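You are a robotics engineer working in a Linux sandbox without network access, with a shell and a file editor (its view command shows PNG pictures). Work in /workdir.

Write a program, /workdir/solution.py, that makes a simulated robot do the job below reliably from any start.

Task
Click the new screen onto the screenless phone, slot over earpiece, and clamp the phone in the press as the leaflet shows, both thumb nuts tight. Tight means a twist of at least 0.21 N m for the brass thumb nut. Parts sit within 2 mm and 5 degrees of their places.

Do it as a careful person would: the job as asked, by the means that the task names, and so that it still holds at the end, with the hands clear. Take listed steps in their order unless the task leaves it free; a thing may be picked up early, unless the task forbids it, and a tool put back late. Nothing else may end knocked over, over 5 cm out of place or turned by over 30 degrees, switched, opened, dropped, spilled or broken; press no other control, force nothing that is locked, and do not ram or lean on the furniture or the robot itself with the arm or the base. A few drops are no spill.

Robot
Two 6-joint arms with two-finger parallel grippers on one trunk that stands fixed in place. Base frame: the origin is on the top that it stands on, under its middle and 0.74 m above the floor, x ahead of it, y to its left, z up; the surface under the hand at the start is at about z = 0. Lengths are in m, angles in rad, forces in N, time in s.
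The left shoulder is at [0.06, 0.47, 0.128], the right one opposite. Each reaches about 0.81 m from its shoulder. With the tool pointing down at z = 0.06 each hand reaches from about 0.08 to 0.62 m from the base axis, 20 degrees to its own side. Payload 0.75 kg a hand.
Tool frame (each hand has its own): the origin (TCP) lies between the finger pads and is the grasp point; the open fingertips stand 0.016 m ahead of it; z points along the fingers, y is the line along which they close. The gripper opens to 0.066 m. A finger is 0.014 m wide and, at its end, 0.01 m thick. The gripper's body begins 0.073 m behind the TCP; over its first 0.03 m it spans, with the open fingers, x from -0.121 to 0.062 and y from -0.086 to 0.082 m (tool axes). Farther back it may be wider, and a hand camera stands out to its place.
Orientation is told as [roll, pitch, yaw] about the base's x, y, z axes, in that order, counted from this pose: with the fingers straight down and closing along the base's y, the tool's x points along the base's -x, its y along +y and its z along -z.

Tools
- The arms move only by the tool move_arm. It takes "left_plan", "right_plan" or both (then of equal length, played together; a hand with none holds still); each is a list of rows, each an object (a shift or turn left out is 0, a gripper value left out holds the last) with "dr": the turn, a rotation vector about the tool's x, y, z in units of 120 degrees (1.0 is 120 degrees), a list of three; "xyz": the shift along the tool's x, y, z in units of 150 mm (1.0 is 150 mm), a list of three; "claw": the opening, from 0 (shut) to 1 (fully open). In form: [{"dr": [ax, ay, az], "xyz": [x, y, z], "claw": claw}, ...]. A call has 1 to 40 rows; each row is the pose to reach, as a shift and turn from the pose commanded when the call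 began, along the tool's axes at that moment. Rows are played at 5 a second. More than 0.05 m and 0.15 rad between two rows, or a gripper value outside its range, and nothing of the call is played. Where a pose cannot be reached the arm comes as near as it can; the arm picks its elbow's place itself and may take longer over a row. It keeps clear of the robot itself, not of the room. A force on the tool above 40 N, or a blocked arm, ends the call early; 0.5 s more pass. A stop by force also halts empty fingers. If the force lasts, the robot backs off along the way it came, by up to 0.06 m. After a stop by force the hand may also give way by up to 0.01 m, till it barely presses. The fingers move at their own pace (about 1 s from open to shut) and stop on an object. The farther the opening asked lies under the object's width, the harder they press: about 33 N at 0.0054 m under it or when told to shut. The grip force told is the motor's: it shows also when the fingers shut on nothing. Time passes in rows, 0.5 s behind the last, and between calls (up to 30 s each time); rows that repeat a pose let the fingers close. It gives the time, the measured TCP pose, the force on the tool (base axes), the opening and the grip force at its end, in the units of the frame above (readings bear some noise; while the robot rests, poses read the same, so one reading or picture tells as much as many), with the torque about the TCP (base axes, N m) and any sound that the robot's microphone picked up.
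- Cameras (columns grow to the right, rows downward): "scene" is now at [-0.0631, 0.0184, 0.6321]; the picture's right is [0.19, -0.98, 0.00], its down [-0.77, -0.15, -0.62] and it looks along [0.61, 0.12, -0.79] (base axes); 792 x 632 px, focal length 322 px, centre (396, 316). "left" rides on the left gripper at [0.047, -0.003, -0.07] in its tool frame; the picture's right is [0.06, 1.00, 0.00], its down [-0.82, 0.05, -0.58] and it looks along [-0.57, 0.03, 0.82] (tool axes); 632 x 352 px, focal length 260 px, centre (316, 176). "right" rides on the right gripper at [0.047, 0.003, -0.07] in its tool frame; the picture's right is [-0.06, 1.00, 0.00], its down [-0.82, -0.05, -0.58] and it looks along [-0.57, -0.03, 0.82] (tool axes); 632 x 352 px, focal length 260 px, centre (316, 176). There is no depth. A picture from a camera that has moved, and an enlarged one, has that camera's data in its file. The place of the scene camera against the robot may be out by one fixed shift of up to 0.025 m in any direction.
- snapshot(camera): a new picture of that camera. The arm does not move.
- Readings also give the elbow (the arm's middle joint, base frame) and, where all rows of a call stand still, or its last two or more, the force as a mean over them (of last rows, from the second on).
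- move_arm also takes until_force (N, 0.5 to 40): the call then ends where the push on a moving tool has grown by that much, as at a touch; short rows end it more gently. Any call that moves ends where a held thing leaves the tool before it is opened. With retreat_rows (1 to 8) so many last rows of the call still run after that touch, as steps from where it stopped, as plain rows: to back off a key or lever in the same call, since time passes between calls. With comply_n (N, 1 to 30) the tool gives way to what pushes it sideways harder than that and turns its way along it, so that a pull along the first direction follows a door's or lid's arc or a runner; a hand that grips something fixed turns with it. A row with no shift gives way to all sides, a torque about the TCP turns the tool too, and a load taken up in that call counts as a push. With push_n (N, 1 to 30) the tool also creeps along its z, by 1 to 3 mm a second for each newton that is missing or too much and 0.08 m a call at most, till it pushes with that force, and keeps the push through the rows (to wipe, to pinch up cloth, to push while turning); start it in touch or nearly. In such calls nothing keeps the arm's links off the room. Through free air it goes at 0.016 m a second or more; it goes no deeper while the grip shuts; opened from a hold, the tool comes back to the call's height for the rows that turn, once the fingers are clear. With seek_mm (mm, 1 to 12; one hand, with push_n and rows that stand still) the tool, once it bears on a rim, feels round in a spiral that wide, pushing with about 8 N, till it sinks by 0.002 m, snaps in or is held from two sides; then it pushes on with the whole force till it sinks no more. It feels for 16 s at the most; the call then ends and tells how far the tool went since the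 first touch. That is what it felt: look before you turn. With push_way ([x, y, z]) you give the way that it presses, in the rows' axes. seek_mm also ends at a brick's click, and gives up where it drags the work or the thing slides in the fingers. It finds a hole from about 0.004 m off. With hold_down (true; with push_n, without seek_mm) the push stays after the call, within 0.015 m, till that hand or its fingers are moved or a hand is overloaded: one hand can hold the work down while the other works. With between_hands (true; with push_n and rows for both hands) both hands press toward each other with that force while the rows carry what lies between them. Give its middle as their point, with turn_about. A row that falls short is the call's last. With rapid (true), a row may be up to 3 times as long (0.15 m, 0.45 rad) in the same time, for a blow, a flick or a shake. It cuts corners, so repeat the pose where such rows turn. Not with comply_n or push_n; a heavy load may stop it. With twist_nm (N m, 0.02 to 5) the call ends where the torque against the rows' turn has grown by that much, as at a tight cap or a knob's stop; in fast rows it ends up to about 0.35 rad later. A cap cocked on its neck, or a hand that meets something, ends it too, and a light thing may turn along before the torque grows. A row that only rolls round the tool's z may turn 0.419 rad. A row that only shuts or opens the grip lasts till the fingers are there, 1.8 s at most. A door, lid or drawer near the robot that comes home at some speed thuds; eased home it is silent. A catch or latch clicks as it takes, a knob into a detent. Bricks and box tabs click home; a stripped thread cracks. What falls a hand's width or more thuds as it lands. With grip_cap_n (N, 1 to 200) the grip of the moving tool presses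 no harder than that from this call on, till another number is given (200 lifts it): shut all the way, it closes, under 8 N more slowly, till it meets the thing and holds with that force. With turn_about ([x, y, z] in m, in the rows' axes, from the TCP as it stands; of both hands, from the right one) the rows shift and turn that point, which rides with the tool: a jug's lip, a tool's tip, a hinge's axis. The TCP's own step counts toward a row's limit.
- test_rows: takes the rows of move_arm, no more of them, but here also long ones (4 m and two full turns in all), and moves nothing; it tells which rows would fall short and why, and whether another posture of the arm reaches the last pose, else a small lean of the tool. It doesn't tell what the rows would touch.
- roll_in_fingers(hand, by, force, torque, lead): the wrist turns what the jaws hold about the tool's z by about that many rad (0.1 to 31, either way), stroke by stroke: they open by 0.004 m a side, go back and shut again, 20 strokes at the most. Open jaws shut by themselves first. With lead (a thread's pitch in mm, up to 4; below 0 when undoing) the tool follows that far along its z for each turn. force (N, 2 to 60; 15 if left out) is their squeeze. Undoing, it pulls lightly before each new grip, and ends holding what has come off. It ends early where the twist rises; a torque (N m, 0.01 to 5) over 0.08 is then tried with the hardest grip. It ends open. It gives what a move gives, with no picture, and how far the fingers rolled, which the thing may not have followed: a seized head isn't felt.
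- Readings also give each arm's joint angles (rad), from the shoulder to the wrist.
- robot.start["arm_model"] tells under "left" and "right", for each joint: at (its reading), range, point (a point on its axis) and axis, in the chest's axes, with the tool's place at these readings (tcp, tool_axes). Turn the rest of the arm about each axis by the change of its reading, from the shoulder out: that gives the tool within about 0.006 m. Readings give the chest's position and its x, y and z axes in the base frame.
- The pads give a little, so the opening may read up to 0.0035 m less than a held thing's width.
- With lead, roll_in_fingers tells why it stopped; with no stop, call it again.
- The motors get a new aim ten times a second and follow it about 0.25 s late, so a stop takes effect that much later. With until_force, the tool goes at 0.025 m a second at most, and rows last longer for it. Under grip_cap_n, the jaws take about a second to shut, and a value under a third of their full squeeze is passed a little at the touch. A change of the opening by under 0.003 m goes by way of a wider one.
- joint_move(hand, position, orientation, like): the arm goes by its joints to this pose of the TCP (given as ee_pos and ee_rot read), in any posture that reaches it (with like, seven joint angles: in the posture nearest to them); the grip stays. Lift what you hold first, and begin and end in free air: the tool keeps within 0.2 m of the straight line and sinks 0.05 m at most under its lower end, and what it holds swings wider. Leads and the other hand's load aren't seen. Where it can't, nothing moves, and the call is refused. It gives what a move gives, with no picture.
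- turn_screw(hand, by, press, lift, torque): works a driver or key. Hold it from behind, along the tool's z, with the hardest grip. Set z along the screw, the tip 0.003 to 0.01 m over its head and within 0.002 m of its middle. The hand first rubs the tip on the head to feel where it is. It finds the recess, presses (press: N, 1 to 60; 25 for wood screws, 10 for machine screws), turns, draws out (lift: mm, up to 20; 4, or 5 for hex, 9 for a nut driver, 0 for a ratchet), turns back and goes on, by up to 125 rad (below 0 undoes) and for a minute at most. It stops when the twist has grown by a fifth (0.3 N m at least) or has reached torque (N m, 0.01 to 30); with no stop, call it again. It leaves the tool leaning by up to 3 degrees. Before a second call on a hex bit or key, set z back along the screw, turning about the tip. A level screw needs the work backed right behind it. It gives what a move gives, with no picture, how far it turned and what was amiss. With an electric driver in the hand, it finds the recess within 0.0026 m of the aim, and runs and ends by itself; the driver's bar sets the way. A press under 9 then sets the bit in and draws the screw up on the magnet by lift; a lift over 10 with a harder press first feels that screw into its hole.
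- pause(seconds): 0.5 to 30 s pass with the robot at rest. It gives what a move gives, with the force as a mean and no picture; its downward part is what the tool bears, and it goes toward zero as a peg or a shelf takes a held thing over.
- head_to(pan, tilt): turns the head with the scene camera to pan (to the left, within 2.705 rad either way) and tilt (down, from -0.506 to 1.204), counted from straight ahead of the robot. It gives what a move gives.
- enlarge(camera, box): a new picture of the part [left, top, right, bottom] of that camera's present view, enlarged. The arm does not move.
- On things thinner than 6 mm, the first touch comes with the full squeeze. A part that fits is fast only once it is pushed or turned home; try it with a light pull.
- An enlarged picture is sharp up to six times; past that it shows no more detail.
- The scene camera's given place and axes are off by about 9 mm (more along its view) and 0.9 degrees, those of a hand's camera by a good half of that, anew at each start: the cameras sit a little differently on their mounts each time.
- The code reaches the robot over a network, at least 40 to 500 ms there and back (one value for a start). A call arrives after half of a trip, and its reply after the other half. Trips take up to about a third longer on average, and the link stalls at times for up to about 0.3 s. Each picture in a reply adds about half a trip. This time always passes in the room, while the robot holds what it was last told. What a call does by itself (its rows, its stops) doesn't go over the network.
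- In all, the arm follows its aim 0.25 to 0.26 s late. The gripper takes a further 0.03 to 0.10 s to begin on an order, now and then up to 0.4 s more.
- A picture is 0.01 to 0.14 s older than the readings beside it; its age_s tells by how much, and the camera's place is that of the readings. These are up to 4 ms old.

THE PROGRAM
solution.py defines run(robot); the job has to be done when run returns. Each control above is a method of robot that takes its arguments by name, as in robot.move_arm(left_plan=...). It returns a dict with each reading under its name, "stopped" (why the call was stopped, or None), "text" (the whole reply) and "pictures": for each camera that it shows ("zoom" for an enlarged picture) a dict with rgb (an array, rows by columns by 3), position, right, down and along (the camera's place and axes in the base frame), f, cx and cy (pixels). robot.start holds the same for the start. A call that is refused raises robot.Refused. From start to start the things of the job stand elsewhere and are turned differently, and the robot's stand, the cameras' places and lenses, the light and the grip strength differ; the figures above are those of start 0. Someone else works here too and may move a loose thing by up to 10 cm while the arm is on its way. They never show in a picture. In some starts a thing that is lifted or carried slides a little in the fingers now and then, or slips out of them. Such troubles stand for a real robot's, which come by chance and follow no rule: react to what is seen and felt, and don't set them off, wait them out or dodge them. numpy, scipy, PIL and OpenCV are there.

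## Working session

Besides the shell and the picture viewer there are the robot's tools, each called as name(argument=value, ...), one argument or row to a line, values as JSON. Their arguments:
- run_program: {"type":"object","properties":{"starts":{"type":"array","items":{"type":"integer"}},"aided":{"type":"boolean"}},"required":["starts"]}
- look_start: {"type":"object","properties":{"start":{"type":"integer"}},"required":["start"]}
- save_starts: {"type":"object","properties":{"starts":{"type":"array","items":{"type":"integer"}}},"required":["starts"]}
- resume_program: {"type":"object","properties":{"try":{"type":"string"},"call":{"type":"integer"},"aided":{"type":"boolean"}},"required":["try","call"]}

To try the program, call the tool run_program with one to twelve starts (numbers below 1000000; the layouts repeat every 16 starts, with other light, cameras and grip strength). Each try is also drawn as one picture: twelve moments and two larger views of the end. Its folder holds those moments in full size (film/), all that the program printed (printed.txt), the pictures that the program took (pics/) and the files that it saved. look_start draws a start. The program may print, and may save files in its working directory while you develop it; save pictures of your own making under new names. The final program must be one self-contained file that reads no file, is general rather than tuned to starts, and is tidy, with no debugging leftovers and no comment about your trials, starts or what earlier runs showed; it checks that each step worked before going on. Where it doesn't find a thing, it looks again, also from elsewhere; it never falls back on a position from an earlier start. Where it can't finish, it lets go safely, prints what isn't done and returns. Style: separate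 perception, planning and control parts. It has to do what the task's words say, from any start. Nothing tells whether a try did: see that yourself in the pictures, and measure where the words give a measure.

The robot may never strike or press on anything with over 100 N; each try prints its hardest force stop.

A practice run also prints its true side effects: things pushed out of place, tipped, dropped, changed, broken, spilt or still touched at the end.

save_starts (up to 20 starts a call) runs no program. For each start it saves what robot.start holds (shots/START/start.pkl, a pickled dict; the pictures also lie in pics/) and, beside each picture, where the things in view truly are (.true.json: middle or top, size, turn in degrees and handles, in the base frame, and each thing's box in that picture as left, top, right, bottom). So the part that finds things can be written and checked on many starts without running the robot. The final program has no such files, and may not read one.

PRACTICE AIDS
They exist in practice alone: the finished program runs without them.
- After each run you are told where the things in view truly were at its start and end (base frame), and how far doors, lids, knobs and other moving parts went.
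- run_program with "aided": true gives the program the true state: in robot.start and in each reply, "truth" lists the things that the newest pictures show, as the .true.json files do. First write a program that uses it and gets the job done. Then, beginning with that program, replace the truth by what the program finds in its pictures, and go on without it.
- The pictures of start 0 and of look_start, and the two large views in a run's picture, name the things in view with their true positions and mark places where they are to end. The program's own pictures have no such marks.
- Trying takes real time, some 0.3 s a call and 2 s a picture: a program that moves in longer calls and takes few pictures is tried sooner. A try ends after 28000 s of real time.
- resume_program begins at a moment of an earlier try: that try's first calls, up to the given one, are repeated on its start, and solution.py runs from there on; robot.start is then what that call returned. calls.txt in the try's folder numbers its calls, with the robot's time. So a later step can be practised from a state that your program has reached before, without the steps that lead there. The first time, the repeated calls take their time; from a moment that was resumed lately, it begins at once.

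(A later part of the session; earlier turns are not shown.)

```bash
def grasp_pose(part, yaw, lean, along, depth):
    """The tool's pose in a part's axes. A nut is held on the wrist's own axis."""
    return shifted(tool_over(yaw, lean, -depth, FINGER_TIP * (part.shape.symmetry > 0, 1, 1)), (along, 0, 0))


''')
cut('src/f_plan.py', "    def crowding(self", "    def relay(self", '''    def room(self, part, points):
        """How far points keep from the things other than a part."""
        middle = points.mean(axis=0)[:2]
        others = [body for body in self.bench.known if body is not part and norm(body.world[:2, 3] - middle) < 0.35]
        return min(distance_to(body, points) for body in others + [self.robot])

    def crowding(self, part, points):
        """The cost of points that come near the other things."""
        return max(5 - self.room(part, points) / MM, 0) ** 2 / 5

    def open_gripper(self, part):
        gap = opening_for(part)
        return np.vstack([self.body_points] + [p + (0, k * gap / 2, 0) for k, p in zip((-1, 1), self.blade_points)])

    def moves(self, part, goals):
        """The possible moves with the firmest hold, the cheapest first, as far as reach can tell."""
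        found = []
        alongs = {'phone': [0, 15, -15, 30, -30], 'screen': [0, 15, -15, 30, -30], 'nut': [0]}.get(part.name, [0, 12, -12])
        sources = alike(part, part.world)
        yaws = (0, np.pi) if part.shape.symmetry > np.pi else (0,)
        for arm, yaw, lean, along in product(self.arms, yaws, self.LEANS, alongs):
            grasp = grasp_pose(part, yaw, lean, along * MM, HANDLING[part.name].depth)
            starts = sorted((self.reach_cost(arm, T @ grasp), k) for k, T in enumerate(sources))[:8]
            if starts[0][0] < np.inf:
                ends = sorted((self.reach_cost(arm, T @ grasp), k) for k, T in enumerate(goals))[:2]
                awkward = 0.08 * abs(lean) / DEG + 0.06 * abs(along)
                found += [Move(awkward + a + b, arm, sources[k], grasp, goals[j]) for a, k in starts for b, j in ends]
        return sorted((move for move in found if move.cost < np.inf), key=lambda move: move.cost)

    def shallowed(self, part, move):
        """The move with the fingertips no deeper than what lies under them allows."""
        across = np.linspace(part.shape.width / 2, opening_for(part) / 2 + 3 * MM, 4)
        tips = np.vstack([TIP_CORNERS + (0, k * y, 0) for y in across for k in (-1, 1)])
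        for rise in np.linspace(0, max(HANDLING[part.name].depth - 0.5 * MM, 0), 4):
            points = apply(move.source @ raised(move.grasp, rise), tips)
            if points[:, 2].min() > 4 * MM and self.room(part, points) > 1 * MM:
                break
        return move._replace(grasp=raised(move.grasp, rise), cost=move.cost + 0.1 * rise / MM)

    def best(self, part, goals, avoid=()):
        """The best move that the joints allow and that leaves room round the gripper, or None."""
        best = None
        for move in self.moves(part, goals)[:120]:
            if best is not None and move.cost >= best.cost:
                break
            move = self.shallowed(part, move)
            start, end = move.source @ move.grasp, move.goal @ move.grasp
            if self.joints_allow(move.arm, start) and self.joints_allow(move.arm, end):
                cost = move.cost + self.crowding(part, apply(start, self.open_gripper(part)))
                cost += self.crowding(part, apply(end, self.body_points))
                cost += 1.5 * sum(norm(between(start, tried) * (1, 1, 1, 0.05, 0.05, 0.05)) < 6 * MM for tried in avoid)
                if best is None or cost < best.cost:
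                    best = move._replace(cost=cost)
        return best

''')
cut('src/f_plan.py', "    def touch(self", None, '''    def approaches(self, spot, centre=FINGER_TIP):
        """Arms and tool poses with the fingertips at a level pose, the easiest first."""
        options = []
        for arm, yaw, lean in product(self.arms, np.arange(0, 360, 30) * DEG, self.LEANS):
            T = spot @ tool_over(yaw, lean, 0, centre)
            options.append((self.reach_cost(arm, T) + 0.08 * abs(lean) / DEG + 0.3 * abs(np.sin(yaw)), arm, T))
        options = sorted((option for option in options if option[0] < np.inf), key=lambda option: option[0])[:16]
        options = [(cost + self.crowding(None, apply(T, self.body_points)), arm, T)
                   for cost, arm, T in options if self.joints_allow(arm, T)]
        return [option[1:] for option in sorted(options, key=lambda option: option[0])]

    def touch(self, part, x, y):
        """The arm and the tool's pose with which shut fingers press on a point of a part's top."""
        options = self.approaches(flat(*apply(part.world, (x, y, part.shape.top)), yaw_of(part.world)))
        demand(options, 'the %s is out of reach' % part.name)
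        return options[0]

    def lookouts(self, x, y):
        """Arms and tool poses, from two sides at most, from which a hand's camera looks down on a spot."""
        options = self.approaches(flat(x, y, 0.15, 0), centre=(-0.05, 0, 0.16))
        return options[:1] + [option for option in options if option[1][:3, 0] @ options[0][1][:3, 0] < 0.6][:1]

    def turner(self, nut):
        """The arm that reaches a nut best with an upright hand, and that hand's pose in mid-stroke."""
        T = flat(*nut.world[:2, 3], PLATE_TOP, 0) @ grasp_pose(nut, 0, 0, 0, -6.5 * MM)
        arm = min(self.arms, key=lambda arm: arm.chain.stretch(T))
        return arm, T @ pose(turn=(0, 0, -arm.chain.clockwise * arm.chain.guess(T)[ROLL]))


''')
E
cat > src/g_job.py <<'E'
# =============================================================================
# The job
# =============================================================================

def level_over(body, height):
    """A level pose over a body, at a height above the table."""
    return flat(*body.world[:2, 3], height, yaw_of(body.world))


def offset_from(seat, part):
    """How a part lies against the nearest of the poses that are as good as its seat."""
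    return min((between(T, part.world) for T in alike(part, seat)), key=lambda off: abs(off[5]))


def is_near(part, seat):
    off = offset_from(seat, part)
    return norm(off[:2]) < 10 * MM and norm(off[3:]) < 15 * DEG


def sits(part, seat):
    off = offset_from(seat, part)
    level = norm(off[3:5]) < (2 if part.shape.symmetry else 8) * DEG
    return level and norm(off[:2]) < 1.6 * MM and off[2] < 2 * MM and (abs(off[5]) < 3 * DEG or not part.shape.symmetry)


class Handler:
    """Picks parts up and puts them down, with one arm at a time."""

    ATTEMPTS = 10
    CARRY_HEIGHT = 48 * MM
    SPOTS = [(0.3, 0.3), (0.3, -0.3), (0.14, 0.2), (0.14, -0.2), (0.44, 0.16), (0.44, -0.16), (0.24, 0.0),
             (0.44, 0.44), (0.44, -0.44), (0.0, 0.24), (0.0, -0.24)]

    def __init__(self, arms, bench, planner):
        self.arms, self.bench, self.planner = arms, bench, planner

    def make_room_for(self, arm):
        for other in self.arms:
            if other is not arm:
                other.park()

    def locate(self, part):
        """Find a part anew: with the arms out of the way, else from above where it was last, else all over the bench."""
        bench = self.bench
        self.make_room_for(None)
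        bench.new_overview()
        if bench.find(part, fallen=True):
            return
        for x, y in [part.world[:2, 3]] + self.SPOTS:
            for arm, place in self.planner.lookouts(x, y):
                self.make_room_for(arm)
                arm.travel(place, claw=1.0)
                if bench.find(part, arm.picture(), (x - 0.13, x + 0.13, y - 0.13, y + 0.13), fallen=True):
                    return
        raise Trouble('the %s is not to be seen' % part.name)

    # ----- picking up -----

    def look_at_loose(self, arm, part, wide):
        demand(self.bench.sight_part(arm, part, wide), 'the %s is not where it was' % part.name)

    def pick(self, part, move):
        arm = move.arm
        part.local = move.source
        over = part.shape.top - apply(move.grasp, TIP_CORNERS)[:, 2].min() + 7 * MM
        along = 0.3 if part.shape.symmetry else 1.0

        def target(height):
            return part.world @ raised(move.grasp, height)

        def bring_to(height, sideways, upward, tries):
            def miss(q):
                T = inv(part.world) @ arm.true_pose(q)
                shift = apply(T, FINGER_TIP) - apply(raised(move.grasp, height), FINGER_TIP)
                return np.r_[shift * (along, 1, sideways / upward), 0.04 * between(move.grasp, T)[3:]]
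            arm.settle(miss, lambda m: np.abs(m).max() < sideways, tries)

        self.make_room_for(arm)
        arm.travel(raised(target(0), 60 * MM), claw=opening_for(part) / FULL_GAP)
        self.look_at_loose(arm, part, wide=True)
        arm.go(target(over))
        self.look_at_loose(arm, part, wide=False)
        bring_to(over, max((opening_for(part) - part.shape.width) / 2 - 2.2 * MM, 1.3 * MM) / 1.5, 4 * MM, 5)
        arm.go(target(0), stride=5 * MM)
        bring_to(0, 1.8 * MM, 1 * MM, 3)
        arm.grip(0)
        demand(self.holds(arm, part), 'the fingers missed the %s' % part.name)
        part.attach(arm.hand)
        arm.load = HANDLING[part.name].weight

    @staticmethod
    def holds(arm, part):
        return -5 * MM < arm.gap - part.shape.width < 2 * MM

    @staticmethod
    def overhang(part):
        """How far the fingertips reach below a held part."""
        return -apply(inv(part.local), TIP_CORNERS)[:, 2].min()

    def carry(self, arm, part, place):
        """Take a held part to a pose: low over the bench, and above the studs."""
        points = np.vstack([apply(part.local, cloud(part.shape, 15 * MM)), FINGER_TIP])

        def lack(T):
            x, y, z = apply(inv(self.bench.press.world) @ T, points).T
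            away = np.hypot(np.maximum(np.abs(x) - STUD_X, 0), y)
            return (np.clip(STUD_TOP + 50 * MM - away, self.CARRY_HEIGHT, STUD_TOP + 14 * MM) - z).max()

        arm.travel(place @ inv(part.local), lack=lack)

    # ----- putting down -----

    def look_at_held(self, arm, part, wide=False):
        demand(self.holds(arm, part), 'the %s slipped' % part.name)
        demand(self.bench.sight_stack(arm, part, wide), 'the %s is not to be seen in the hand' % part.name)

    def look_at_placed(self, arm, part, wide=False):
        demand(self.bench.sight_stack(arm, part, wide), 'the %s is not to be seen in the press' % part.name)

    def bring_over(self, arm, part, entry):
        """Bring a held part over its place in the press. Unless it comes from there, the first look is from beside."""
        def hand(height, beside=0.0):
            return shifted(entry(), (beside, 0, height)) @ inv(part.local)

        if norm(between(entry(), part.world) * (1, 1, 0, 0.05, 0.05, 0.05)) < 15 * MM:
            arm.go(raised(arm.hand.world, max(entry()[2, 3] - part.world[2, 3], 0) + 8 * MM))
            self.look_at_held(arm, part, wide=True)
            arm.go(hand(4 * MM))
        else:
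            self.carry(arm, part, shifted(entry(), (45 * MM, 0, STUD_TOP + 15 * MM - entry()[2, 3])))
            self.look_at_held(arm, part, wide=True)
            arm.go(hand(11 * MM, 45 * MM), hand(11 * MM), hand(4 * MM))

    def line_up(self, arm, part, entry):
        """Hold the part a little above its entry, so that sinking by the shoulder brings it there."""
        ends = np.array([[-0.42, 0, 0], [0.42, 0, 0]]) * part.shape.length * (part.shape.symmetry > 0)

        def miss(q):
            held = arm.true_pose(q) @ part.local
            above = held[2, 3] - entry()[2, 3]
            off = apply(arm.true_pose(arm.by_shoulder(q, -above)) @ part.local, ends) - apply(entry(), ends)
            return np.r_[off[:, :2].ravel(), 0.3 * (above - 4 * MM), 0.03 * held[:2, 2]]

        def within(share):
            return lambda m: max(norm(m[:2]), norm(m[2:4]), *np.abs(m[4:])) < share * HANDLING[part.name].play

        for lap in range(4):
            arm.settle(miss, within(1.0 if lap else 1.3), 6)
            self.look_at_held(arm, part)
            if within(1.15 + 0.1 * lap)(miss(arm.q)):
                return
        demand(within(2)(miss(arm.q)), 'the %s does not line up' % part.name)

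    def enter(self, arm, part, entry, end):
        """Start a held part into its guide, if it has one, on its way down to the pose end()."""
        ends = [[-0.42 * part.shape.length, 0, 0], [0.42 * part.shape.length, 0, 0]]
        for _ in range(3):
            self.line_up(arm, part, entry)
            for most in (12 * MM, 5 * MM):
                arm.sink(min(part.world[2, 3] - end()[2, 3] + 0.5 * MM, most))
                if (entry() - end())[2, 3] < 3 * MM:
                    return
                self.look_at_held(arm, part)
                if apply(part.world, ends)[:, 2].max() < entry()[2, 3] - 1.5 * MM:
                    return
            arm.go(raised(entry(), 4 * MM) @ inv(part.local))
        raise Trouble('the %s does not go in' % part.name)

    def slide_down(self, arm, part, end):
        """Lower a part along its guide. Where it binds, set it straight and go on."""
        def miss(q):
            off = between(end(), arm.true_pose(q) @ part.local)
            return np.r_[off[:2], 0.05 * off[3:]]

        for attempt in range(4):
            if part.world[2, 3] < end()[2, 3] + 2.5 * MM:
                return
            if attempt:
                arm.follow([arm.q], 30 * MM)
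                self.look_at_held(arm, part)
                arm.settle(miss, lambda m: np.abs(m).max() < 0.6 * MM, 3)
            arm.go(raised(end(), -0.5 * MM) @ inv(part.local), stride=6 * MM)

    @staticmethod
    def let_go(arm, part):
        part.attach(None)
        arm.grip(arm.gap + 7 * MM)
        arm.load = 0.0
        arm.go(raised(arm.hand.world, 35 * MM))

    def place(self, arm, part, seat):
        """Put a held part in the press, as far down as the fingertips can follow it."""
        sizes = HANDLING[part.name]

        def no_lower_than(height):
            return raised(seat(), max(height, sizes.ledge + 1 * MM + self.overhang(part)) - sizes.seat)

        entry, end = partial(no_lower_than, sizes.entry), partial(no_lower_than, sizes.seat)
        self.bring_over(arm, part, entry)
        self.enter(arm, part, entry, end)
        self.slide_down(arm, part, end)
        self.let_go(arm, part)
        part.local = raised(part.local, max(sizes.seat - part.world[2, 3], -10 * MM))
        self.look_at_placed(arm, part)

    def set_down(self, arm, part, place):
        """Lay a held part on the bench."""
        place = raised(place, max(self.overhang(part) - place[2, 3], -2 * MM))
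        self.carry(arm, part, raised(place, 15 * MM))
        arm.go(place @ inv(part.local), stride=4 * MM)
        self.let_go(arm, part)

    def back_out(self, part, source):
        """After a trouble: put the part back if it is still held, and leave the hands empty."""
        for arm in self.arms:
            if part.rides_on(arm.hand) and arm.gap > 10 * MM:
                try:
                    self.set_down(arm, part, source)
                except Trouble as trouble:
                    print('While putting the %s back: %s.' % (part.name, trouble))
        self.bench.forget(part)
        for arm in self.arms:
            arm.load = 0.0
            if not arm.parked:
                arm.grip(max(opening_for(part), arm.gap))

    # ----- pressing -----

    def press_on(self, part, along, done=lambda: False):
        """Press on a part in the press with shut fingers, harder and harder until done() holds."""
        arm, T = self.planner.touch(part, along, 0)
        self.make_room_for(arm)
        arm.travel(raised(T, 15 * MM), claw=0.0)
        self.look_at_placed(arm, part)
        arm.go(raised(T, 3 * MM))
        arm.settle(lambda q: (arm.true_pose(q) - T)[:2, 3], lambda m: norm(m) < 3 * MM, 2)
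        for depth in (10 * MM, 13 * MM):
            arm.sink(depth, rest=False)
            if done():
                break
        arm.go(raised(T, 30 * MM))
        self.look_at_placed(arm, part)

    def press_home(self, part, seat):
        """Press on the higher end of a slab that hangs on the studs. Tells whether the part sits then."""
        for _ in range(2 if part.shape.length > 2 * STUD_X else 0):
            if sits(part, seat) or norm((part.world - seat)[:2, 3]) > 3 * MM or part.world[2, 3] > STUD_TOP - 5 * MM:
                break
            self.press_on(part, 45 * MM * np.clip(part.world[2, 0] / (2 * DEG), -1, 1))
        return sits(part, seat)

    def inspect(self, part):
        """Take a close look at a part that has come to lie in the press."""
        arm, T = self.planner.touch(part, 0, 0)
        self.make_room_for(arm)
        arm.travel(raised(T, 30 * MM), claw=opening_for(part) / FULL_GAP)
        self.look_at_placed(arm, part, wide=True)

    def flatten(self, part):
        """Drag a part that leans on something down and away from it, by its lower half."""
        downhill = part.world[:2, 2] / norm(part.world[:2, 2])
        across = -part.world[2, :2] / norm(part.world[2, :2])
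        arm, T = self.planner.touch(part, *(0.25 * part.shape.width * across))
        self.make_room_for(arm)
        arm.travel(raised(T, 60 * MM), claw=1.0)
        self.look_at_loose(arm, part, wide=True)
        arm.go(raised(T, 8 * MM), claw=0.0)
        fall = apply(T, FINGER_TIP)[2] - part.shape.top + 6 * MM
        arm.go(raised(T, -8 * MM), shifted(T, (*(50 * MM * downhill), -fall)), stride=4 * MM)
        arm.go(raised(arm.hand.world, 50 * MM))

    # ----- whole moves -----

    def attempt(self, part, seat, tried):
        """One try at bringing a part to its seat, or into a state from which it gets there. Tells whether it sits."""
        steep = abs(part.world[2, 1]) > np.sin((20 if len(tried) < 3 else 10) * DEG)
        move = None if steep else self.planner.best(part, alike(part, seat()), avoid=tried)
        if move is not None:
            tried.append(move.source @ move.grasp)
            self.pick(part, move)
            turn = inv(seat()) @ move.goal
            self.place(move.arm, part, lambda: seat() @ turn)
            return self.press_home(part, seat())
        if tilt_of(part.world) > 10 * DEG:
            self.flatten(part)
        else:
            move = self.planner.relay(part, [seat()])
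            demand(move is not None, 'the %s is out of reach' % part.name)
            self.pick(part, move)
            self.set_down(move.arm, part, move.goal)
        self.bench.forget(part)
        return False

    def install(self, part, seat):
        """Bring a part to the pose seat(). After a trouble, begin again from wherever it has got to."""
        tried = []
        for _ in range(self.ATTEMPTS):
            lost = part not in self.bench.known
            if lost:
                self.locate(part)
            source = part.world
            try:
                if lost and is_near(part, seat()):
                    self.inspect(part)
                if self.press_home(part, seat()) or self.attempt(part, seat, tried):
                    self.bench.stack.append(part)
                    return
            except Trouble as trouble:
                print('Trying again: %s.' % trouble)
                self.back_out(part, source)
        raise Trouble('the %s does not come to its place' % part.name)


class Turner:
    """Runs the nuts down their studs and tightens them, by strokes of the wrist."""

    STROKE, LAP, STEP, FINE_STEP = 4.7, 0.8, 0.27, 0.08
    WRIST_STIFFNESS, WRIST_PLAY = 8.5, 0.006
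    BEARING, TIGHT, FIRM = 0.17, 0.28, 0.345
    ROOM, SEEN_DOWN = 0.35 * MM, 2.0 * MM
    OPENING = 38 * MM

    def __init__(self, bench, planner, handler):
        self.bench, self.planner, self.handler = bench, planner, handler

    def on_stud(self, k, height):
        return level_over(self.bench.press, height) @ pose((k * STUD_X, 0, 0))

    def stand_upright(self, nut, height):
        nut.local = self.on_stud(np.sign(apply(inv(self.bench.press.world), nut.world[:3, 3])[0]), height)

    def seen_height(self, arm, nut):
        """How high the pictures show a nut above the plate."""
        counted = nut.local
        for _ in range(3):
            if self.bench.sight_nut(arm, nut):
                height, nut.local = nut.world[2, 3] - PLATE_TOP, counted
                return height
            arm.go(raised(arm.hand.world, 12 * MM) @ pose(turn=(0, 0, 0.4)))
        raise Trouble('a nut is not on its stud')

    def centre_on(self, arm, nut, tolerance):
        """Set the wrist's own axis on the nut's, however the wrist is rolled."""
        goal = apply(self.planner.turner(nut)[1], (0, 0, 13 * MM))

        def miss(q):
            T = arm.true_pose(q * (np.arange(6) != ROLL))
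            return np.r_[(apply(T, (0, 0, 13 * MM)) - goal) * (1, 1, 0.5), 0.04 * T[:2, 2]]

        arm.settle(miss, lambda m: np.abs(m).max() < tolerance, 4)

    def go_to(self, nut, look):
        """Bring open fingers round a nut on its stud."""
        arm, T = self.planner.turner(nut)
        if norm((arm.hand.world - T)[:3, 3]) > 5 * MM:
            self.handler.make_room_for(arm)
            arm.travel(raised(T, 25 * MM), claw=40 * MM / FULL_GAP)
            if look:
                self.seen_height(arm, nut)
            arm.go(raised(T, 20 * MM), T, stride=7 * MM)
        self.centre_on(arm, nut, 0.9 * MM)
        return arm

    def take_hold(self, arm, nut):
        arm.grip(0)
        demand(self.handler.holds(arm, nut), 'the fingers missed a nut')

    def twist(self, arm):
        """The twist on the nut, from the wrist's reading and from how far it trails its aim."""
        return (arm.reply[arm.side + '_torque'][2] + self.WRIST_STIFFNESS * (arm.roll_lag - self.WRIST_PLAY)) / 2

    def spin(self, arm, nut, angle):
        """Turn a free nut, clockwise or back. Tells whether it ran all the way."""
        count = int(np.ceil(abs(angle) / self.STROKE))
        end, free = angle / count / 2, True
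        for _ in range(count):
            if free:
                arm.roll_to(-end, self.OPENING)
                self.centre_on(arm, nut, 1.3 * MM)
                self.take_hold(arm, nut)
                free = arm.roll_to(end, twist_nm=0.2)
                nut.local = raised(nut.local, -(arm.wound + end) * THREAD_LEAD)
        arm.roll_to(0, self.OPENING)
        return free

    def run_down(self, nut):
        """Run a nut that lies on its thread down until it is just short of the plate."""
        start = HANDLING['nut'].seat
        self.stand_upright(nut, start if nut.world[2, 3] > start - 2 * MM else nut.world[2, 3])
        for lap in range(4):
            arm = self.go_to(nut, look=not lap)
            free = self.spin(arm, nut, max(nut.world[2, 3] - PLATE_TOP - self.ROOM, 0.1 * MM) / THREAD_LEAD)
            height = self.seen_height(arm, nut)
            if height < self.SEEN_DOWN:
                self.stand_upright(nut, PLATE_TOP + self.ROOM)
                return
            self.stand_upright(nut, PLATE_TOP + height - 1 * MM)
            if not free:
                self.spin(self.go_to(nut, look=False), nut, -np.pi)
        raise Trouble('a nut does not run down')

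    def turn_on(self, nut, angle, look):
        """Turn a nut on in steps, and in fine ones once it bears. Gives the greatest twist."""
        arm = self.go_to(nut, look)
        aim, most = -angle / 2, 0.0
        arm.roll_to(aim)
        self.take_hold(arm, nut)
        while most < self.FIRM and aim < angle / 2 + (0.5 if most > self.BEARING else -0.1):
            aim += self.FINE_STEP if most > self.BEARING else self.STEP
            arm.roll_to(aim)
            most = max(most, self.twist(arm))
        if most > self.BEARING:
            arm.roll_to(arm.wound)
        arm.grip(self.OPENING)
        return most

    def tighten(self, nuts):
        """Turn the nuts by turns, so that the plate stays level, until each withstands the twist after the other."""
        tight, look = 0, False
        for visit in range(30):
            try:
                twist = self.turn_on(nuts[visit % 2], self.LAP * (1 if visit < 10 else 2), look or visit % 8 > 5)
                tight, look = tight + 1 if twist > self.TIGHT else 0, False
            except Trouble as trouble:
                print('Trying again: %s.' % trouble)
                self.handler.make_room_for(None)
                tight, look = 0, True
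            if tight == 3:
                return
        raise Trouble('a nut does not come tight')


class Job:
    """The steps of the leaflet."""

    def __init__(self, robot):
        self.robot, self.sounds = robot, []
        self.arms = [Arm(robot, side, self.sounds) for side in ('left', 'right')]
        self.bench = Bench(robot, self.arms)
        self.planner = Planner(self.bench, self.arms)
        self.handler = Handler(self.arms, self.bench, self.planner)
        self.turner = Turner(self.bench, self.planner, self.handler)

    def get_ready(self):
        bench = self.bench
        self.handler.make_room_for(None)
        bench.survey()
        x, y = bench.press.world[:2, 3]
        for arm, beside, height in [(self.arms[0], 0.13, 0.16), (self.arms[1], -0.13, 0.16), (self.arms[0], 0.09, 0.2)]:
            self.handler.make_room_for(arm)
            arm.travel(flat(x, y + beside, height, -np.sign(beside) * np.pi / 2) @ DOWN)
            if bench.align_with_arm(arm):
                return
        raise Trouble('the hand cameras do not find the press')

    def lay_on(self, part, below, turn=0.0):
        self.handler.install(part, lambda: level_over(below, HANDLING[part.name].seat) @ flat(0, 0, 0, turn))

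    def fit_mould(self):
        self.lay_on(self.bench.mould, self.bench.press)

    def fit_phone(self):
        """The earpiece goes to the left, as on the leaflet."""
        mould = self.bench.mould
        self.lay_on(self.bench.phone, mould, 0 if np.sin(yaw_of(mould.world)) < 0 else np.pi)

    def lay_screen(self):
        self.lay_on(self.bench.screen, self.bench.phone)

    def clicked(self):
        return [sound for sound in self.sounds if sound in ('snap', 'pop')][-1:] == ['snap']

    def click_screen(self):
        screen = self.bench.screen
        for _ in range(3):
            try:
                for along in (0, 35 * MM, -35 * MM):
                    self.handler.press_on(screen, along, self.clicked)
                    if self.clicked():
                        return
            except Trouble as trouble:
                print('While pressing on the screen: %s.' % trouble)
            if self.clicked():
                return
            print('Trying again: the screen does not click.')
            self.bench.forget(screen)
            self.lay_screen()
        raise Trouble('the screen does not click')

    def fit_pad(self):
        self.lay_on(self.bench.pad, self.bench.press)

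    def fit_plate(self):
        self.lay_on(self.bench.plate, self.bench.press)

    def pair_nuts(self):
        """Each nut with the stud that it is brought to most easily."""
        for nut in self.bench.nuts:
            if nut not in self.bench.known:
                self.handler.locate(nut)

        def cost(nut, k):
            move = self.planner.best(nut, alike(nut, self.turner.on_stud(k, HANDLING['nut'].seat)))
            return 20 if move is None else move.cost

        return min((list(zip(self.bench.nuts, sides)) for sides in ((1, -1), (-1, 1))),
                   key=lambda pairs: sum(cost(*pair) for pair in pairs))

    def fit_nut(self, nut, k):
        for _ in range(3):
            self.handler.install(nut, lambda: self.turner.on_stud(k, HANDLING['nut'].seat))
            try:
                return self.turner.run_down(nut)
            except Trouble as trouble:
                print('Trying again: %s.' % trouble)
                self.handler.back_out(nut, nut.world)
        raise Trouble('a nut does not run down')

    def fit_nuts(self):
        for nut, k in self.pair_nuts():
            self.fit_nut(nut, k)

    def tighten_nuts(self):
        self.turner.tighten([body for body in reversed(self.bench.stack) if body in self.bench.nuts])
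        demand(self.clicked(), 'the screen has come loose')

    def steps(self):
        return [('look at the bench', self.get_ready), ('put the mould on the studs', self.fit_mould),
                ('lay the phone in the mould', self.fit_phone), ('lay the screen on the phone', self.lay_screen),
                ('click the screen on', self.click_screen), ('lay the pad on', self.fit_pad),
                ('lay the plate on', self.fit_plate), ('run the nuts down', self.fit_nuts),
                ('tighten the nuts', self.tighten_nuts)]

    def withdraw(self):
        """Open the fingers and take the hands away."""
        for arm in self.arms:
            try:
                if not arm.parked:
                    arm.grip(max(arm.gap + 7 * MM, 40 * MM))
                arm.park()
            except Trouble as trouble:
                print('While withdrawing: %s.' % trouble)


def run(robot):
    job = Job(robot)
    steps = job.steps()
    for k, (_, step) in enumerate(steps):
        try:
            step()
        except Trouble as trouble:
            print('Stopped: %s. Not done: %s.' % (trouble, ', '.join(name for name, _ in steps[k:])))
            break
    job.withdraw()
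E
sed -i 's/^from itertools import product/from functools import partial\nfrom itertools import product/' src/a_head.py
./build.sh dev None 99; python3 -m pyflakes solution.py 2>/dev/null | head; ls shots | head -30; cat dev/plan_all.py
```

```text
2168 solution.py
0
1
10
11
12
13
14
15
2
3
4
5
6
7
8
9
import sys; sys.path.insert(0,'/workdir/dev')
from util import *
import time
exec(srcs(*sorted(glob.glob('/workdir/src/*.py'))))
PRESS={}
class R: pass
class FakeArm:
    def __init__(s,start,side): s.side=side; s.chain=Chain(start,side); s.bulk=[]
names={'green phone mould':'mould','screenless pink phone':'phone','black press pad':'pad','red pressure plate':'plate','new white screen':'screen'}
for s in map(int,sys.argv[1:]):
    start=pickle.load(open(f'/workdir/shots/{s}/start.pkl','rb'))
    r=R(); r.start=start
    arms=[FakeArm(start,x) for x in ('left','right')]
    b=Bench(r,arms)
    best=(0,None)
    for _,T in candidates(b.overview,b.press.shape,0,b.PRESS_AREA,4):
        b.press.local=T
        f=Fit([(b.overview,b.press)],{b.press:spread(12,1,0.8,4)},[]).search((6,3,1.5)).refine()
        best=max(best,(f.agreement(),b.press.local),key=lambda x:x[0])
    P=flat(*best[1][:2,3],0,np.pi/2); b.press.local=P; b.known=[b.press]
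    k=0
    for t in json.load(open(f'/workdir/shots/{s}/pics/000_scene.true.json'))['things']:
        if t['name'] in names: p=getattr(b,names[t['name']])
        elif 'nut' in t['name']: p=b.nuts[k]; k+=1
        else: continue
        p.local=flat(t['centre'][0],t['centre'][1],t['centre'][2]-t['size'][2]/2,t['yaw']*DEG); b.known.append(p)
    pl=Planner(b,arms); out=[]
    for p,z in ((b.mould,14),(b.phone,22),(b.screen,28),(b.pad,30),(b.plate,38),(b.nuts[0],0),(b.nuts[1],0)):
        if p not in b.known: out.append(p.name+' unseen'); continue
        if p.name=='nut':
            res=[pl.best(p,p.world,alike(p,P@pose((j*STUD_X,0,0.056)))) for j in (1,-1)]
        else: res=[pl.best(p,p.world,alike(p,flat(*P[:2,3],z*MM,-np.pi/2)))]
        def d(m):
            if m is None: return 'NONE'
            return '%s%.1f/l%d/a%d'%(m.arm.side[0],m.cost,round(np.degrees(np.arccos(min(1,-m.grasp[2,2])))),round(apply(m.grasp,FINGER_TIP)[0]*1e3))
        out.append(p.name+' '+','.join(map(d,res)))
        if p.name!='nut': b.known.remove(p)
    print(s,'press %.3f %.3f (%.2f)'%(*P[:2,3],best[0]),' | '.join(out),flush=True)
```

```bash
cd /workdir; ls; wc -l src/*; cat build.sh; cat src/a_head.py src/b_shapes.py
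```

```text
build.sh
dev
pics
runs
shots
solution.py
src
src_029
start0
  192 src/a_head.py
  144 src/b_shapes.py
  361 src/c_vision.py
  258 src/d_bench.py
  340 src/e_control.py
  181 src/f_plan.py
  554 src/g_job.py
 2030 total
#!/bin/bash
# build.sh final | build.sh dev [RESUME tuple] [LAST] [experiment file]
cd /workdir
cat src/*.py > solution.py
if [ "$1" != final ]; then
  cat dev/debug.py >> solution.py
  echo "RESUME = ${2:-None}" >> solution.py; echo "LAST = ${3:-99}" >> solution.py
  [ -n "$4" ] && cat "$4" >> solution.py
fi
python3 -c "compile(open('/workdir/solution.py').read(),'s','exec')" && wc -l solution.py
"""Fit a new screen to a phone and clamp it in the screen press.

The program has four parts: geometry (poses and the shapes of the things),
perception (finding those shapes in pictures), control (moving the soft arms
precisely) and planning (grasps and the steps of the leaflet).
"""
import re
from collections import namedtuple
from functools import partial
from itertools import product

import cv2
import numpy as np
from scipy.spatial import ConvexHull
from scipy.spatial.transform import Rotation

MM = 1e-3
DEG = np.pi / 180


# =============================================================================
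# Geometry
# =============================================================================

def pose(position=(0, 0, 0), turn=(0, 0, 0)):
    """A 4 x 4 pose from a position and a rotation vector."""
    T = np.eye(4)
    T[:3, :3] = cv2.Rodrigues(np.array(turn, float))[0]
    T[:3, 3] = position
    return T


def inv(T):
    out = np.eye(4)
    out[:3, :3] = T[:3, :3].T
    out[:3, 3] = -T[:3, :3].T @ T[:3, 3]
    return out


def between(A, B):
    """Shift and turn (six numbers) from pose A to pose B, in A's axes."""
    D = inv(A) @ B
    return np.r_[D[:3, 3], Rotation.from_matrix(D[:3, :3]).as_rotvec()]


def moved(T, step):
    """The pose T after a shift and turn in its own axes."""
    return T @ pose(step[:3], step[3:])


def shifted(T, shift):
    """The pose T after a shift in the base's axes."""
    return pose(shift) @ T


def raised(T, height):
    return shifted(T, (0, 0, height))


def apply(T, points):
    return np.asarray(points, float) @ T[:3, :3].T + T[:3, 3]


def flat(x, y, z, yaw):
    return pose((x, y, z), (0, 0, yaw))


def yaw_of(T):
    return np.arctan2(T[1, 0], T[0, 0])


def tilt_of(T):
    return np.arccos(np.clip(T[2, 2], -1, 1))


def wrap(angle):
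    return (angle + np.pi) % (2 * np.pi) - np.pi


def norm(v):
    return float(np.linalg.norm(v))


def spread(xy, z, tilt, yaw):
    """Standard deviations of a pose, given in mm and degrees."""
    return np.array([xy * MM, xy * MM, z * MM, tilt * DEG, tilt * DEG, yaw * DEG])


ANY = (0, 0, 0)
LIGHTER = (0.58, 0.58, 0.58)
DARKER = (-0.58, -0.58, -0.58)
BLUER = (-0.7, 0, 0.7)
LESS_RED = (-0.8, 0.6, 0)
REDDER = (1, 0, 0)


class Shape:
    """What a camera can see of a thing. Sizes are given in mm and kept in m.

    Edges are points with a tangent. Their contrast is the change of colour
    from the left of the tangent to its right, or ANY. Rods are upright
    cylinders, whose outline depends on the view. Solids hide what is behind
    them. Patches (class, weight, x0, x1, y0, y1) tell the colours from above.
    """

    def __init__(self, length=0.0, width=0.0, top=0.0, symmetry=np.pi):
        self.length, self.width, self.top = length * MM, width * MM, top * MM
        self.symmetry = symmetry
        self.edges = np.zeros((0, 10))
        self.rods = []
        self.solids = []
        self.corners = []
        self.patches = []

    def _add(self, points, tangents, contrast, weight):
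        rest = np.tile(np.r_[contrast, weight], (len(points), 1))
        self.edges = np.vstack([self.edges, np.c_[points * MM, tangents, rest]])

    def line(self, a, b, count, contrast=ANY, weight=1.0):
        a, b = np.array(a, float), np.array(b, float)
        t = (np.arange(count) + 0.8) / (count + 0.6)
        self._add(a + t[:, None] * (b - a), np.tile((b - a) / norm(b - a), (count, 1)), contrast, weight)

    def ring(self, x, y, z, radius, count, contrast=ANY, weight=1.0, start=0.0, sweep=2 * np.pi):
        a = start + sweep * (np.arange(count) + 0.5) / count
        points = np.c_[x + radius * np.cos(a), y + radius * np.sin(a), np.full(count, z)]
        self._add(points, np.c_[-np.sin(a), np.cos(a), np.zeros(count)], contrast, weight)

    def frame(self, x0, x1, y0, y1, z, counts, contrast=ANY, weight=1.0, corner=0.0):
        """A level rectangle, with round corners if their radius is given."""
        c = corner
        self.line((x0 + c, y0, z), (x1 - c, y0, z), counts[0], contrast, weight)
        self.line((x1, y0 + c, z), (x1, y1 - c, z), counts[1], contrast, weight)
        self.line((x1 - c, y1, z), (x0 + c, y1, z), counts[0], contrast, weight)
        self.line((x0, y1 - c, z), (x0, y0 + c, z), counts[1], contrast, weight)
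        if c:
            for k, (x, y) in enumerate([(x1 - c, y1 - c), (x0 + c, y1 - c), (x0 + c, y0 + c), (x1 - c, y0 + c)]):
                self.ring(x, y, z, c, 3, contrast, weight, k * np.pi / 2, np.pi / 2)

    def rod(self, x, y, z0, z1, radius, count, weight=1.0):
        self.rods.append((x * MM, y * MM, z0 * MM, z1 * MM, radius * MM, count, weight))

    def hull(self, points):
        self.corners.append(np.array(points, float) * MM)
        self.solids.append(np.unique(ConvexHull(self.corners[-1]).equations.round(7), axis=0))

    def block(self, x0, x1, y0, y1, z0, z1, corner=0.0):
        c = 0.6 * corner
        outline = [(x, y) for x in (x0 + c, x1 - c) for y in (y0, y1)]
        outline += [(x, y) for x in (x0, x1) for y in (y0 + c, y1 - c)]
        self.hull([(x, y, z) for x, y in outline for z in (z0, z1)])

    def drum(self, x, y, z0, z1, radius):
        angles = np.arange(16) * np.pi / 8
        self.hull([(x + radius * np.cos(a), y + radius * np.sin(a), z) for a in angles for z in (z0, z1)])

    def edges_from(self, eye):
        """All edges, with the rods' outlines as seen from a point."""
        parts = [self.edges]
        for x, y, z0, z1, radius, count, weight in self.rods:
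            bearing = np.arctan2(eye[1] - y, eye[0] - x)
            half = np.arccos(min(1.0, radius / max(np.hypot(eye[0] - x, eye[1] - y), 1e-6)))
            for a in (bearing - half, bearing + half):
                rows = np.tile([x + radius * np.cos(a), y + radius * np.sin(a), 0, 0, 0, 1, *ANY, weight], (count, 1))
                rows[:, 2] = z0 + (z1 - z0) * (np.arange(count) + 0.5) / count
                parts.append(rows)
        return np.vstack(parts)


class Body:
    """A shape (or a camera) with its pose, which may ride on another body."""

    def __init__(self, name, shape=None, local=None, parent=None):
        self.name, self.shape, self.parent = name, shape, parent
        self.local = np.eye(4) if local is None else local

    @property
    def world(self):
        return self.local if self.parent is None else self.parent.world @ self.local

    def attach(self, parent):
        world = self.world
        self.parent = parent
        self.put(world)

    def put(self, world):
        self.local = world if self.parent is None else inv(self.parent.world) @ world

    def rides_on(self, other):
        return self is other or (self.parent is not None and self.parent.rides_on(other))


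STUD_X, STUD_TOP, RIB_TOP = 84 * MM, 61 * MM, 14 * MM
THREAD_LEAD = 1.25 * MM / (2 * np.pi)
FINGER_TIP = np.array([4.0, 0, 15.8]) * MM
FULL_GAP = 66 * MM


def surround(colour, half_length, half_width, weight):
    """Patches that ask for another colour all round a rectangle."""
    x, y = half_length, half_width
    boxes = [(-x, x, y + 5, y + 9), (-x, x, -y - 9, -y - 5), (x + 5, x + 9, -y, y), (-x - 9, -x - 5, -y, y)]
    return [(colour, -weight / 4, *box) for box in boxes]


def press_shape():
    x, y = 111.65, 45.25
    s = Shape(2 * x, 2 * y, 14)
    s.frame(-x, x, -y, y, 13.3, (30, 14))
    s.frame(-x, x, -y, y, 0.5, (14, 6), weight=0.3)
    s.block(-x, x, -y, y, 0, 13.3)
    for k in (-1, 1):
        s.line((k * 133.5, -11.7, 5.5), (k * 133.5, 11.7, 5.5), 5)
        for j in (-1, 1):
            s.line((k * x, j * 11.7, 5.5), (k * 133.5, j * 11.7, 5.5), 4)
        s.ring(k * 124, 0, 8.8, 4.5, 10, weight=0.5)
        s.block(k * x, k * 133.5, -11.7, 11.7, 0, 5.4)
        s.rod(k * 84, 0, 15, 58.8, 3.9, 16)
        s.ring(k * 84, 0, 13.8, 3.9, 12)
        s.ring(k * 84, 0, 43.6, 3.9, 12, weight=0.5)
        s.ring(k * 84, 0, 60.8, 2.9, 12)
        s.drum(k * 84, 0, 13.8, 58.8, 3.9)
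    s.patches = [('grey', 1, -108, 108, -42, 42)] + surround('grey', 111, 45, 0.9)
    return s


def mould_shape():
    x, y, floor, wall = 96.9, 25.9, 7.7, 11.8
    s = Shape(2 * x, 2 * y, 8)
    s.block(-x, x, -y, y, 0, floor)
    for k in (-1, 1):
        s.ring(k * 84, 0, floor, 4.87, 16)
        for z, weight in ((floor, 1), (0.2, 0.4)):
            s.line((k * x, -y, z), (k * x, y, z), 10, weight=weight)
            s.line((-48.8, k * y, z), (48.8, k * y, z), 18, weight=weight)
            for j in (-1, 1):
                s.line((k * 65.7, j * y, z), (k * x, j * y, z), 6, weight=weight)
        for end in (64, 65.7):
            s.line((k * end, -30, wall), (k * end, 30, wall), 8, weight=0.5)
        s.block(k * 48.8, k * 65.7, -32.8, 32.8, 0, floor)
        s.block(k * 64, k * 65.7, -32.8, 32.8, 0, wall)
        for j in (-1, 1):
            s.line((k * 48.8, j * 32.8, wall), (k * 65.7, j * 32.8, wall), 4)
            s.line((k * 48.8, j * 32.8, 0.2), (k * 65.7, j * 32.8, 0.2), 4, weight=0.4)
            s.line((k * 48.8, j * 31, wall), (k * 64, j * 31, wall), 3, weight=0.4)
            s.line((k * 48.8, j * y, floor), (k * 48.8, j * 30, floor), 2)
            s.block(k * 48.8, k * 65.7, j * 31, j * 32.8, 0, wall)
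    s.patches = [('green', 1, -94, 94, -22, 22)] + surround('green', 97, 29, 0.5)
    return s


def slab_shape(x, y, top, colour):
    """The pad or the plate: a slab with a hole for each stud."""
    s = Shape(2 * x, 2 * y, top)
    s.frame(-x, x, -y, y, top - 0.3, (32, 12))
    s.frame(-x, x, -y, y, 0.25, (24, 8), weight=0.4)
    s.block(-x, x, -y, y, 0, top - 0.3)
    for k in (-1, 1):
        s.ring(k * 84, 0, top - 0.3, 4.85, 16)
    s.patches = [(colour, 1, 3 - x, x - 3, 3 - y, y - 3)] + surround(colour, x, y + 3, 0.8)
    return s


def phone_shape():
    """The open phone, with its earpiece toward -x."""
    x, y, floor = 62.45, 29.42, 5.5
    s = Shape(2 * x, 2 * y, floor, symmetry=2 * np.pi)
    s.frame(-x, x, -y, y, 6.7, (18, 8), LESS_RED, 0.5, corner=7.9)
    s.frame(-58.67, 58.67, -25.58, 25.58, floor, (18, 8), DARKER, 0.7, corner=4.7)
    s.frame(-22.05, 46.1, -20, 20, floor, (16, 10), LIGHTER)
    s.frame(-44.1, -30.1, -14, 14, floor, (4, 8), BLUER)
    s.frame(-56.1, -51.1, -8, 8, floor, (1, 4), LIGHTER)
    s.ring(-53.6, 15, floor, 2.3, 8, LIGHTER)
    s.block(-x, x, -y, y, 0, floor, corner=7.9)
    s.patches = [('brass', 0.6, -42, -32, -12, 12), ('dim', 0.4, -19, 43, -17, 17), ('brass', -0.5, -24, 50, -22, 22),
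                 ('brass', -0.3, -58, -50, -20, 20), ('dark', -0.2, -28, -25, -20, 20), ('dark', -0.2, 49, 55, -20, 20)]
    return s


def screen_shape():
    """The screen, with its slot toward -x."""
    x, y, top = 61, 28.13, 2
    s = Shape(2 * x, 2 * y, top, symmetry=2 * np.pi)
    s.frame(-x, x, -y, y, top, (18, 10), DARKER, 0.7, corner=7)
    s.frame(-45.76, 45.76, -25.3, 25.3, top, (20, 12), LIGHTER)
    s.frame(47.8, 57.7, -26.8, -15, top, (3, 3), REDDER)
    s.frame(-54.75, -51.9, -5.5, 5.5, top, (0, 3), LIGHTER)
    s.ring(-53.3, 14.9, top, 1.57, 6, LIGHTER)
    s.block(-x, x, -y, y, 0, top, corner=7)
    s.patches = [('dim', 0.35, -42, 42, -22, 22), ('white', 0.2, -58, -49, -24, -10), ('white', 0.2, 49, 58, -8, 24),
                 ('green', 0.25, 50, 56, -24, -16), ('green', -0.3, -58, 44, -24, 24), ('white', -0.2, -42, 42, -22, 22)]
    return s


def nut_shape():
    s = Shape(30, 30, 16, symmetry=0)
    s.ring(0, 0, 15.55, 15, 40)
    s.ring(0, 0, 15.55, 4.35, 16)
    s.ring(0, 0, 4.2, 15, 32, weight=0.6)
    s.rod(0, 0, 5, 14.5, 15, 4, 0.5)
    s.drum(0, 0, 4.2, 15.55, 15)
    s.patches = [('brass', 1, -10, 10, -10, 10)] + surround('brass', 15, 15, 0.7)
    return s


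def finger_shape(k):
    """The finger on the tool's side k (1 or -1), in the tool's axes with the gripper shut."""
    s = Shape()
    s.line((8, -k * 0.13, 15.85), (-0.84, -k * 0.2, 15.72), 10)
    s.line((-0.84, -k * 0.2, 15.72), (-18.88, k * 4.73, -35), 30)
    s.line((8.82, k * 2.0, 15.84), (16.1, k * 17.4, -20), 30)
    s.line((2.4, k * 1.9, -1.3), (7.16, k * 4.15, -25), 12)
    return s


def blade_shape(k):
    """The room that a finger takes, a little widened."""
    s = Shape()
    s.hull([(x, k * y, z) for x, y, z in [(-1.5, -0.8, 16.5), (9.6, -0.8, 16.5), (-1.5, 2.8, 16.5), (9.6, 2.8, 16.5),
                                         (-27, 6, -55), (-27, 28, -55), (24, 6, -55), (24, 30, -55),
                                         (18, 20, -22), (-15, 20, -22)]])
    s.block(10, 27, k * 3, k * 27, -55, -30)
    s.block(-30, 28, k * 3, k * 45, -75, -55)
    return s


def gripper_shape():
    """The room that the gripper's body takes: rail, housing, camera and wrist."""
    s = Shape()
    s.block(-30, 30, -86, 86, -105, -73)
    s.block(-121, -30, -30, 30, -150, -73)
    s.hull([(x, y, z) for x, z in [(30, -82), (64, -58), (77, -77), (43, -101)] for y in (-22, 22)])
    s.block(-40, 40, -45, 45, -240, -105)
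    return s
```

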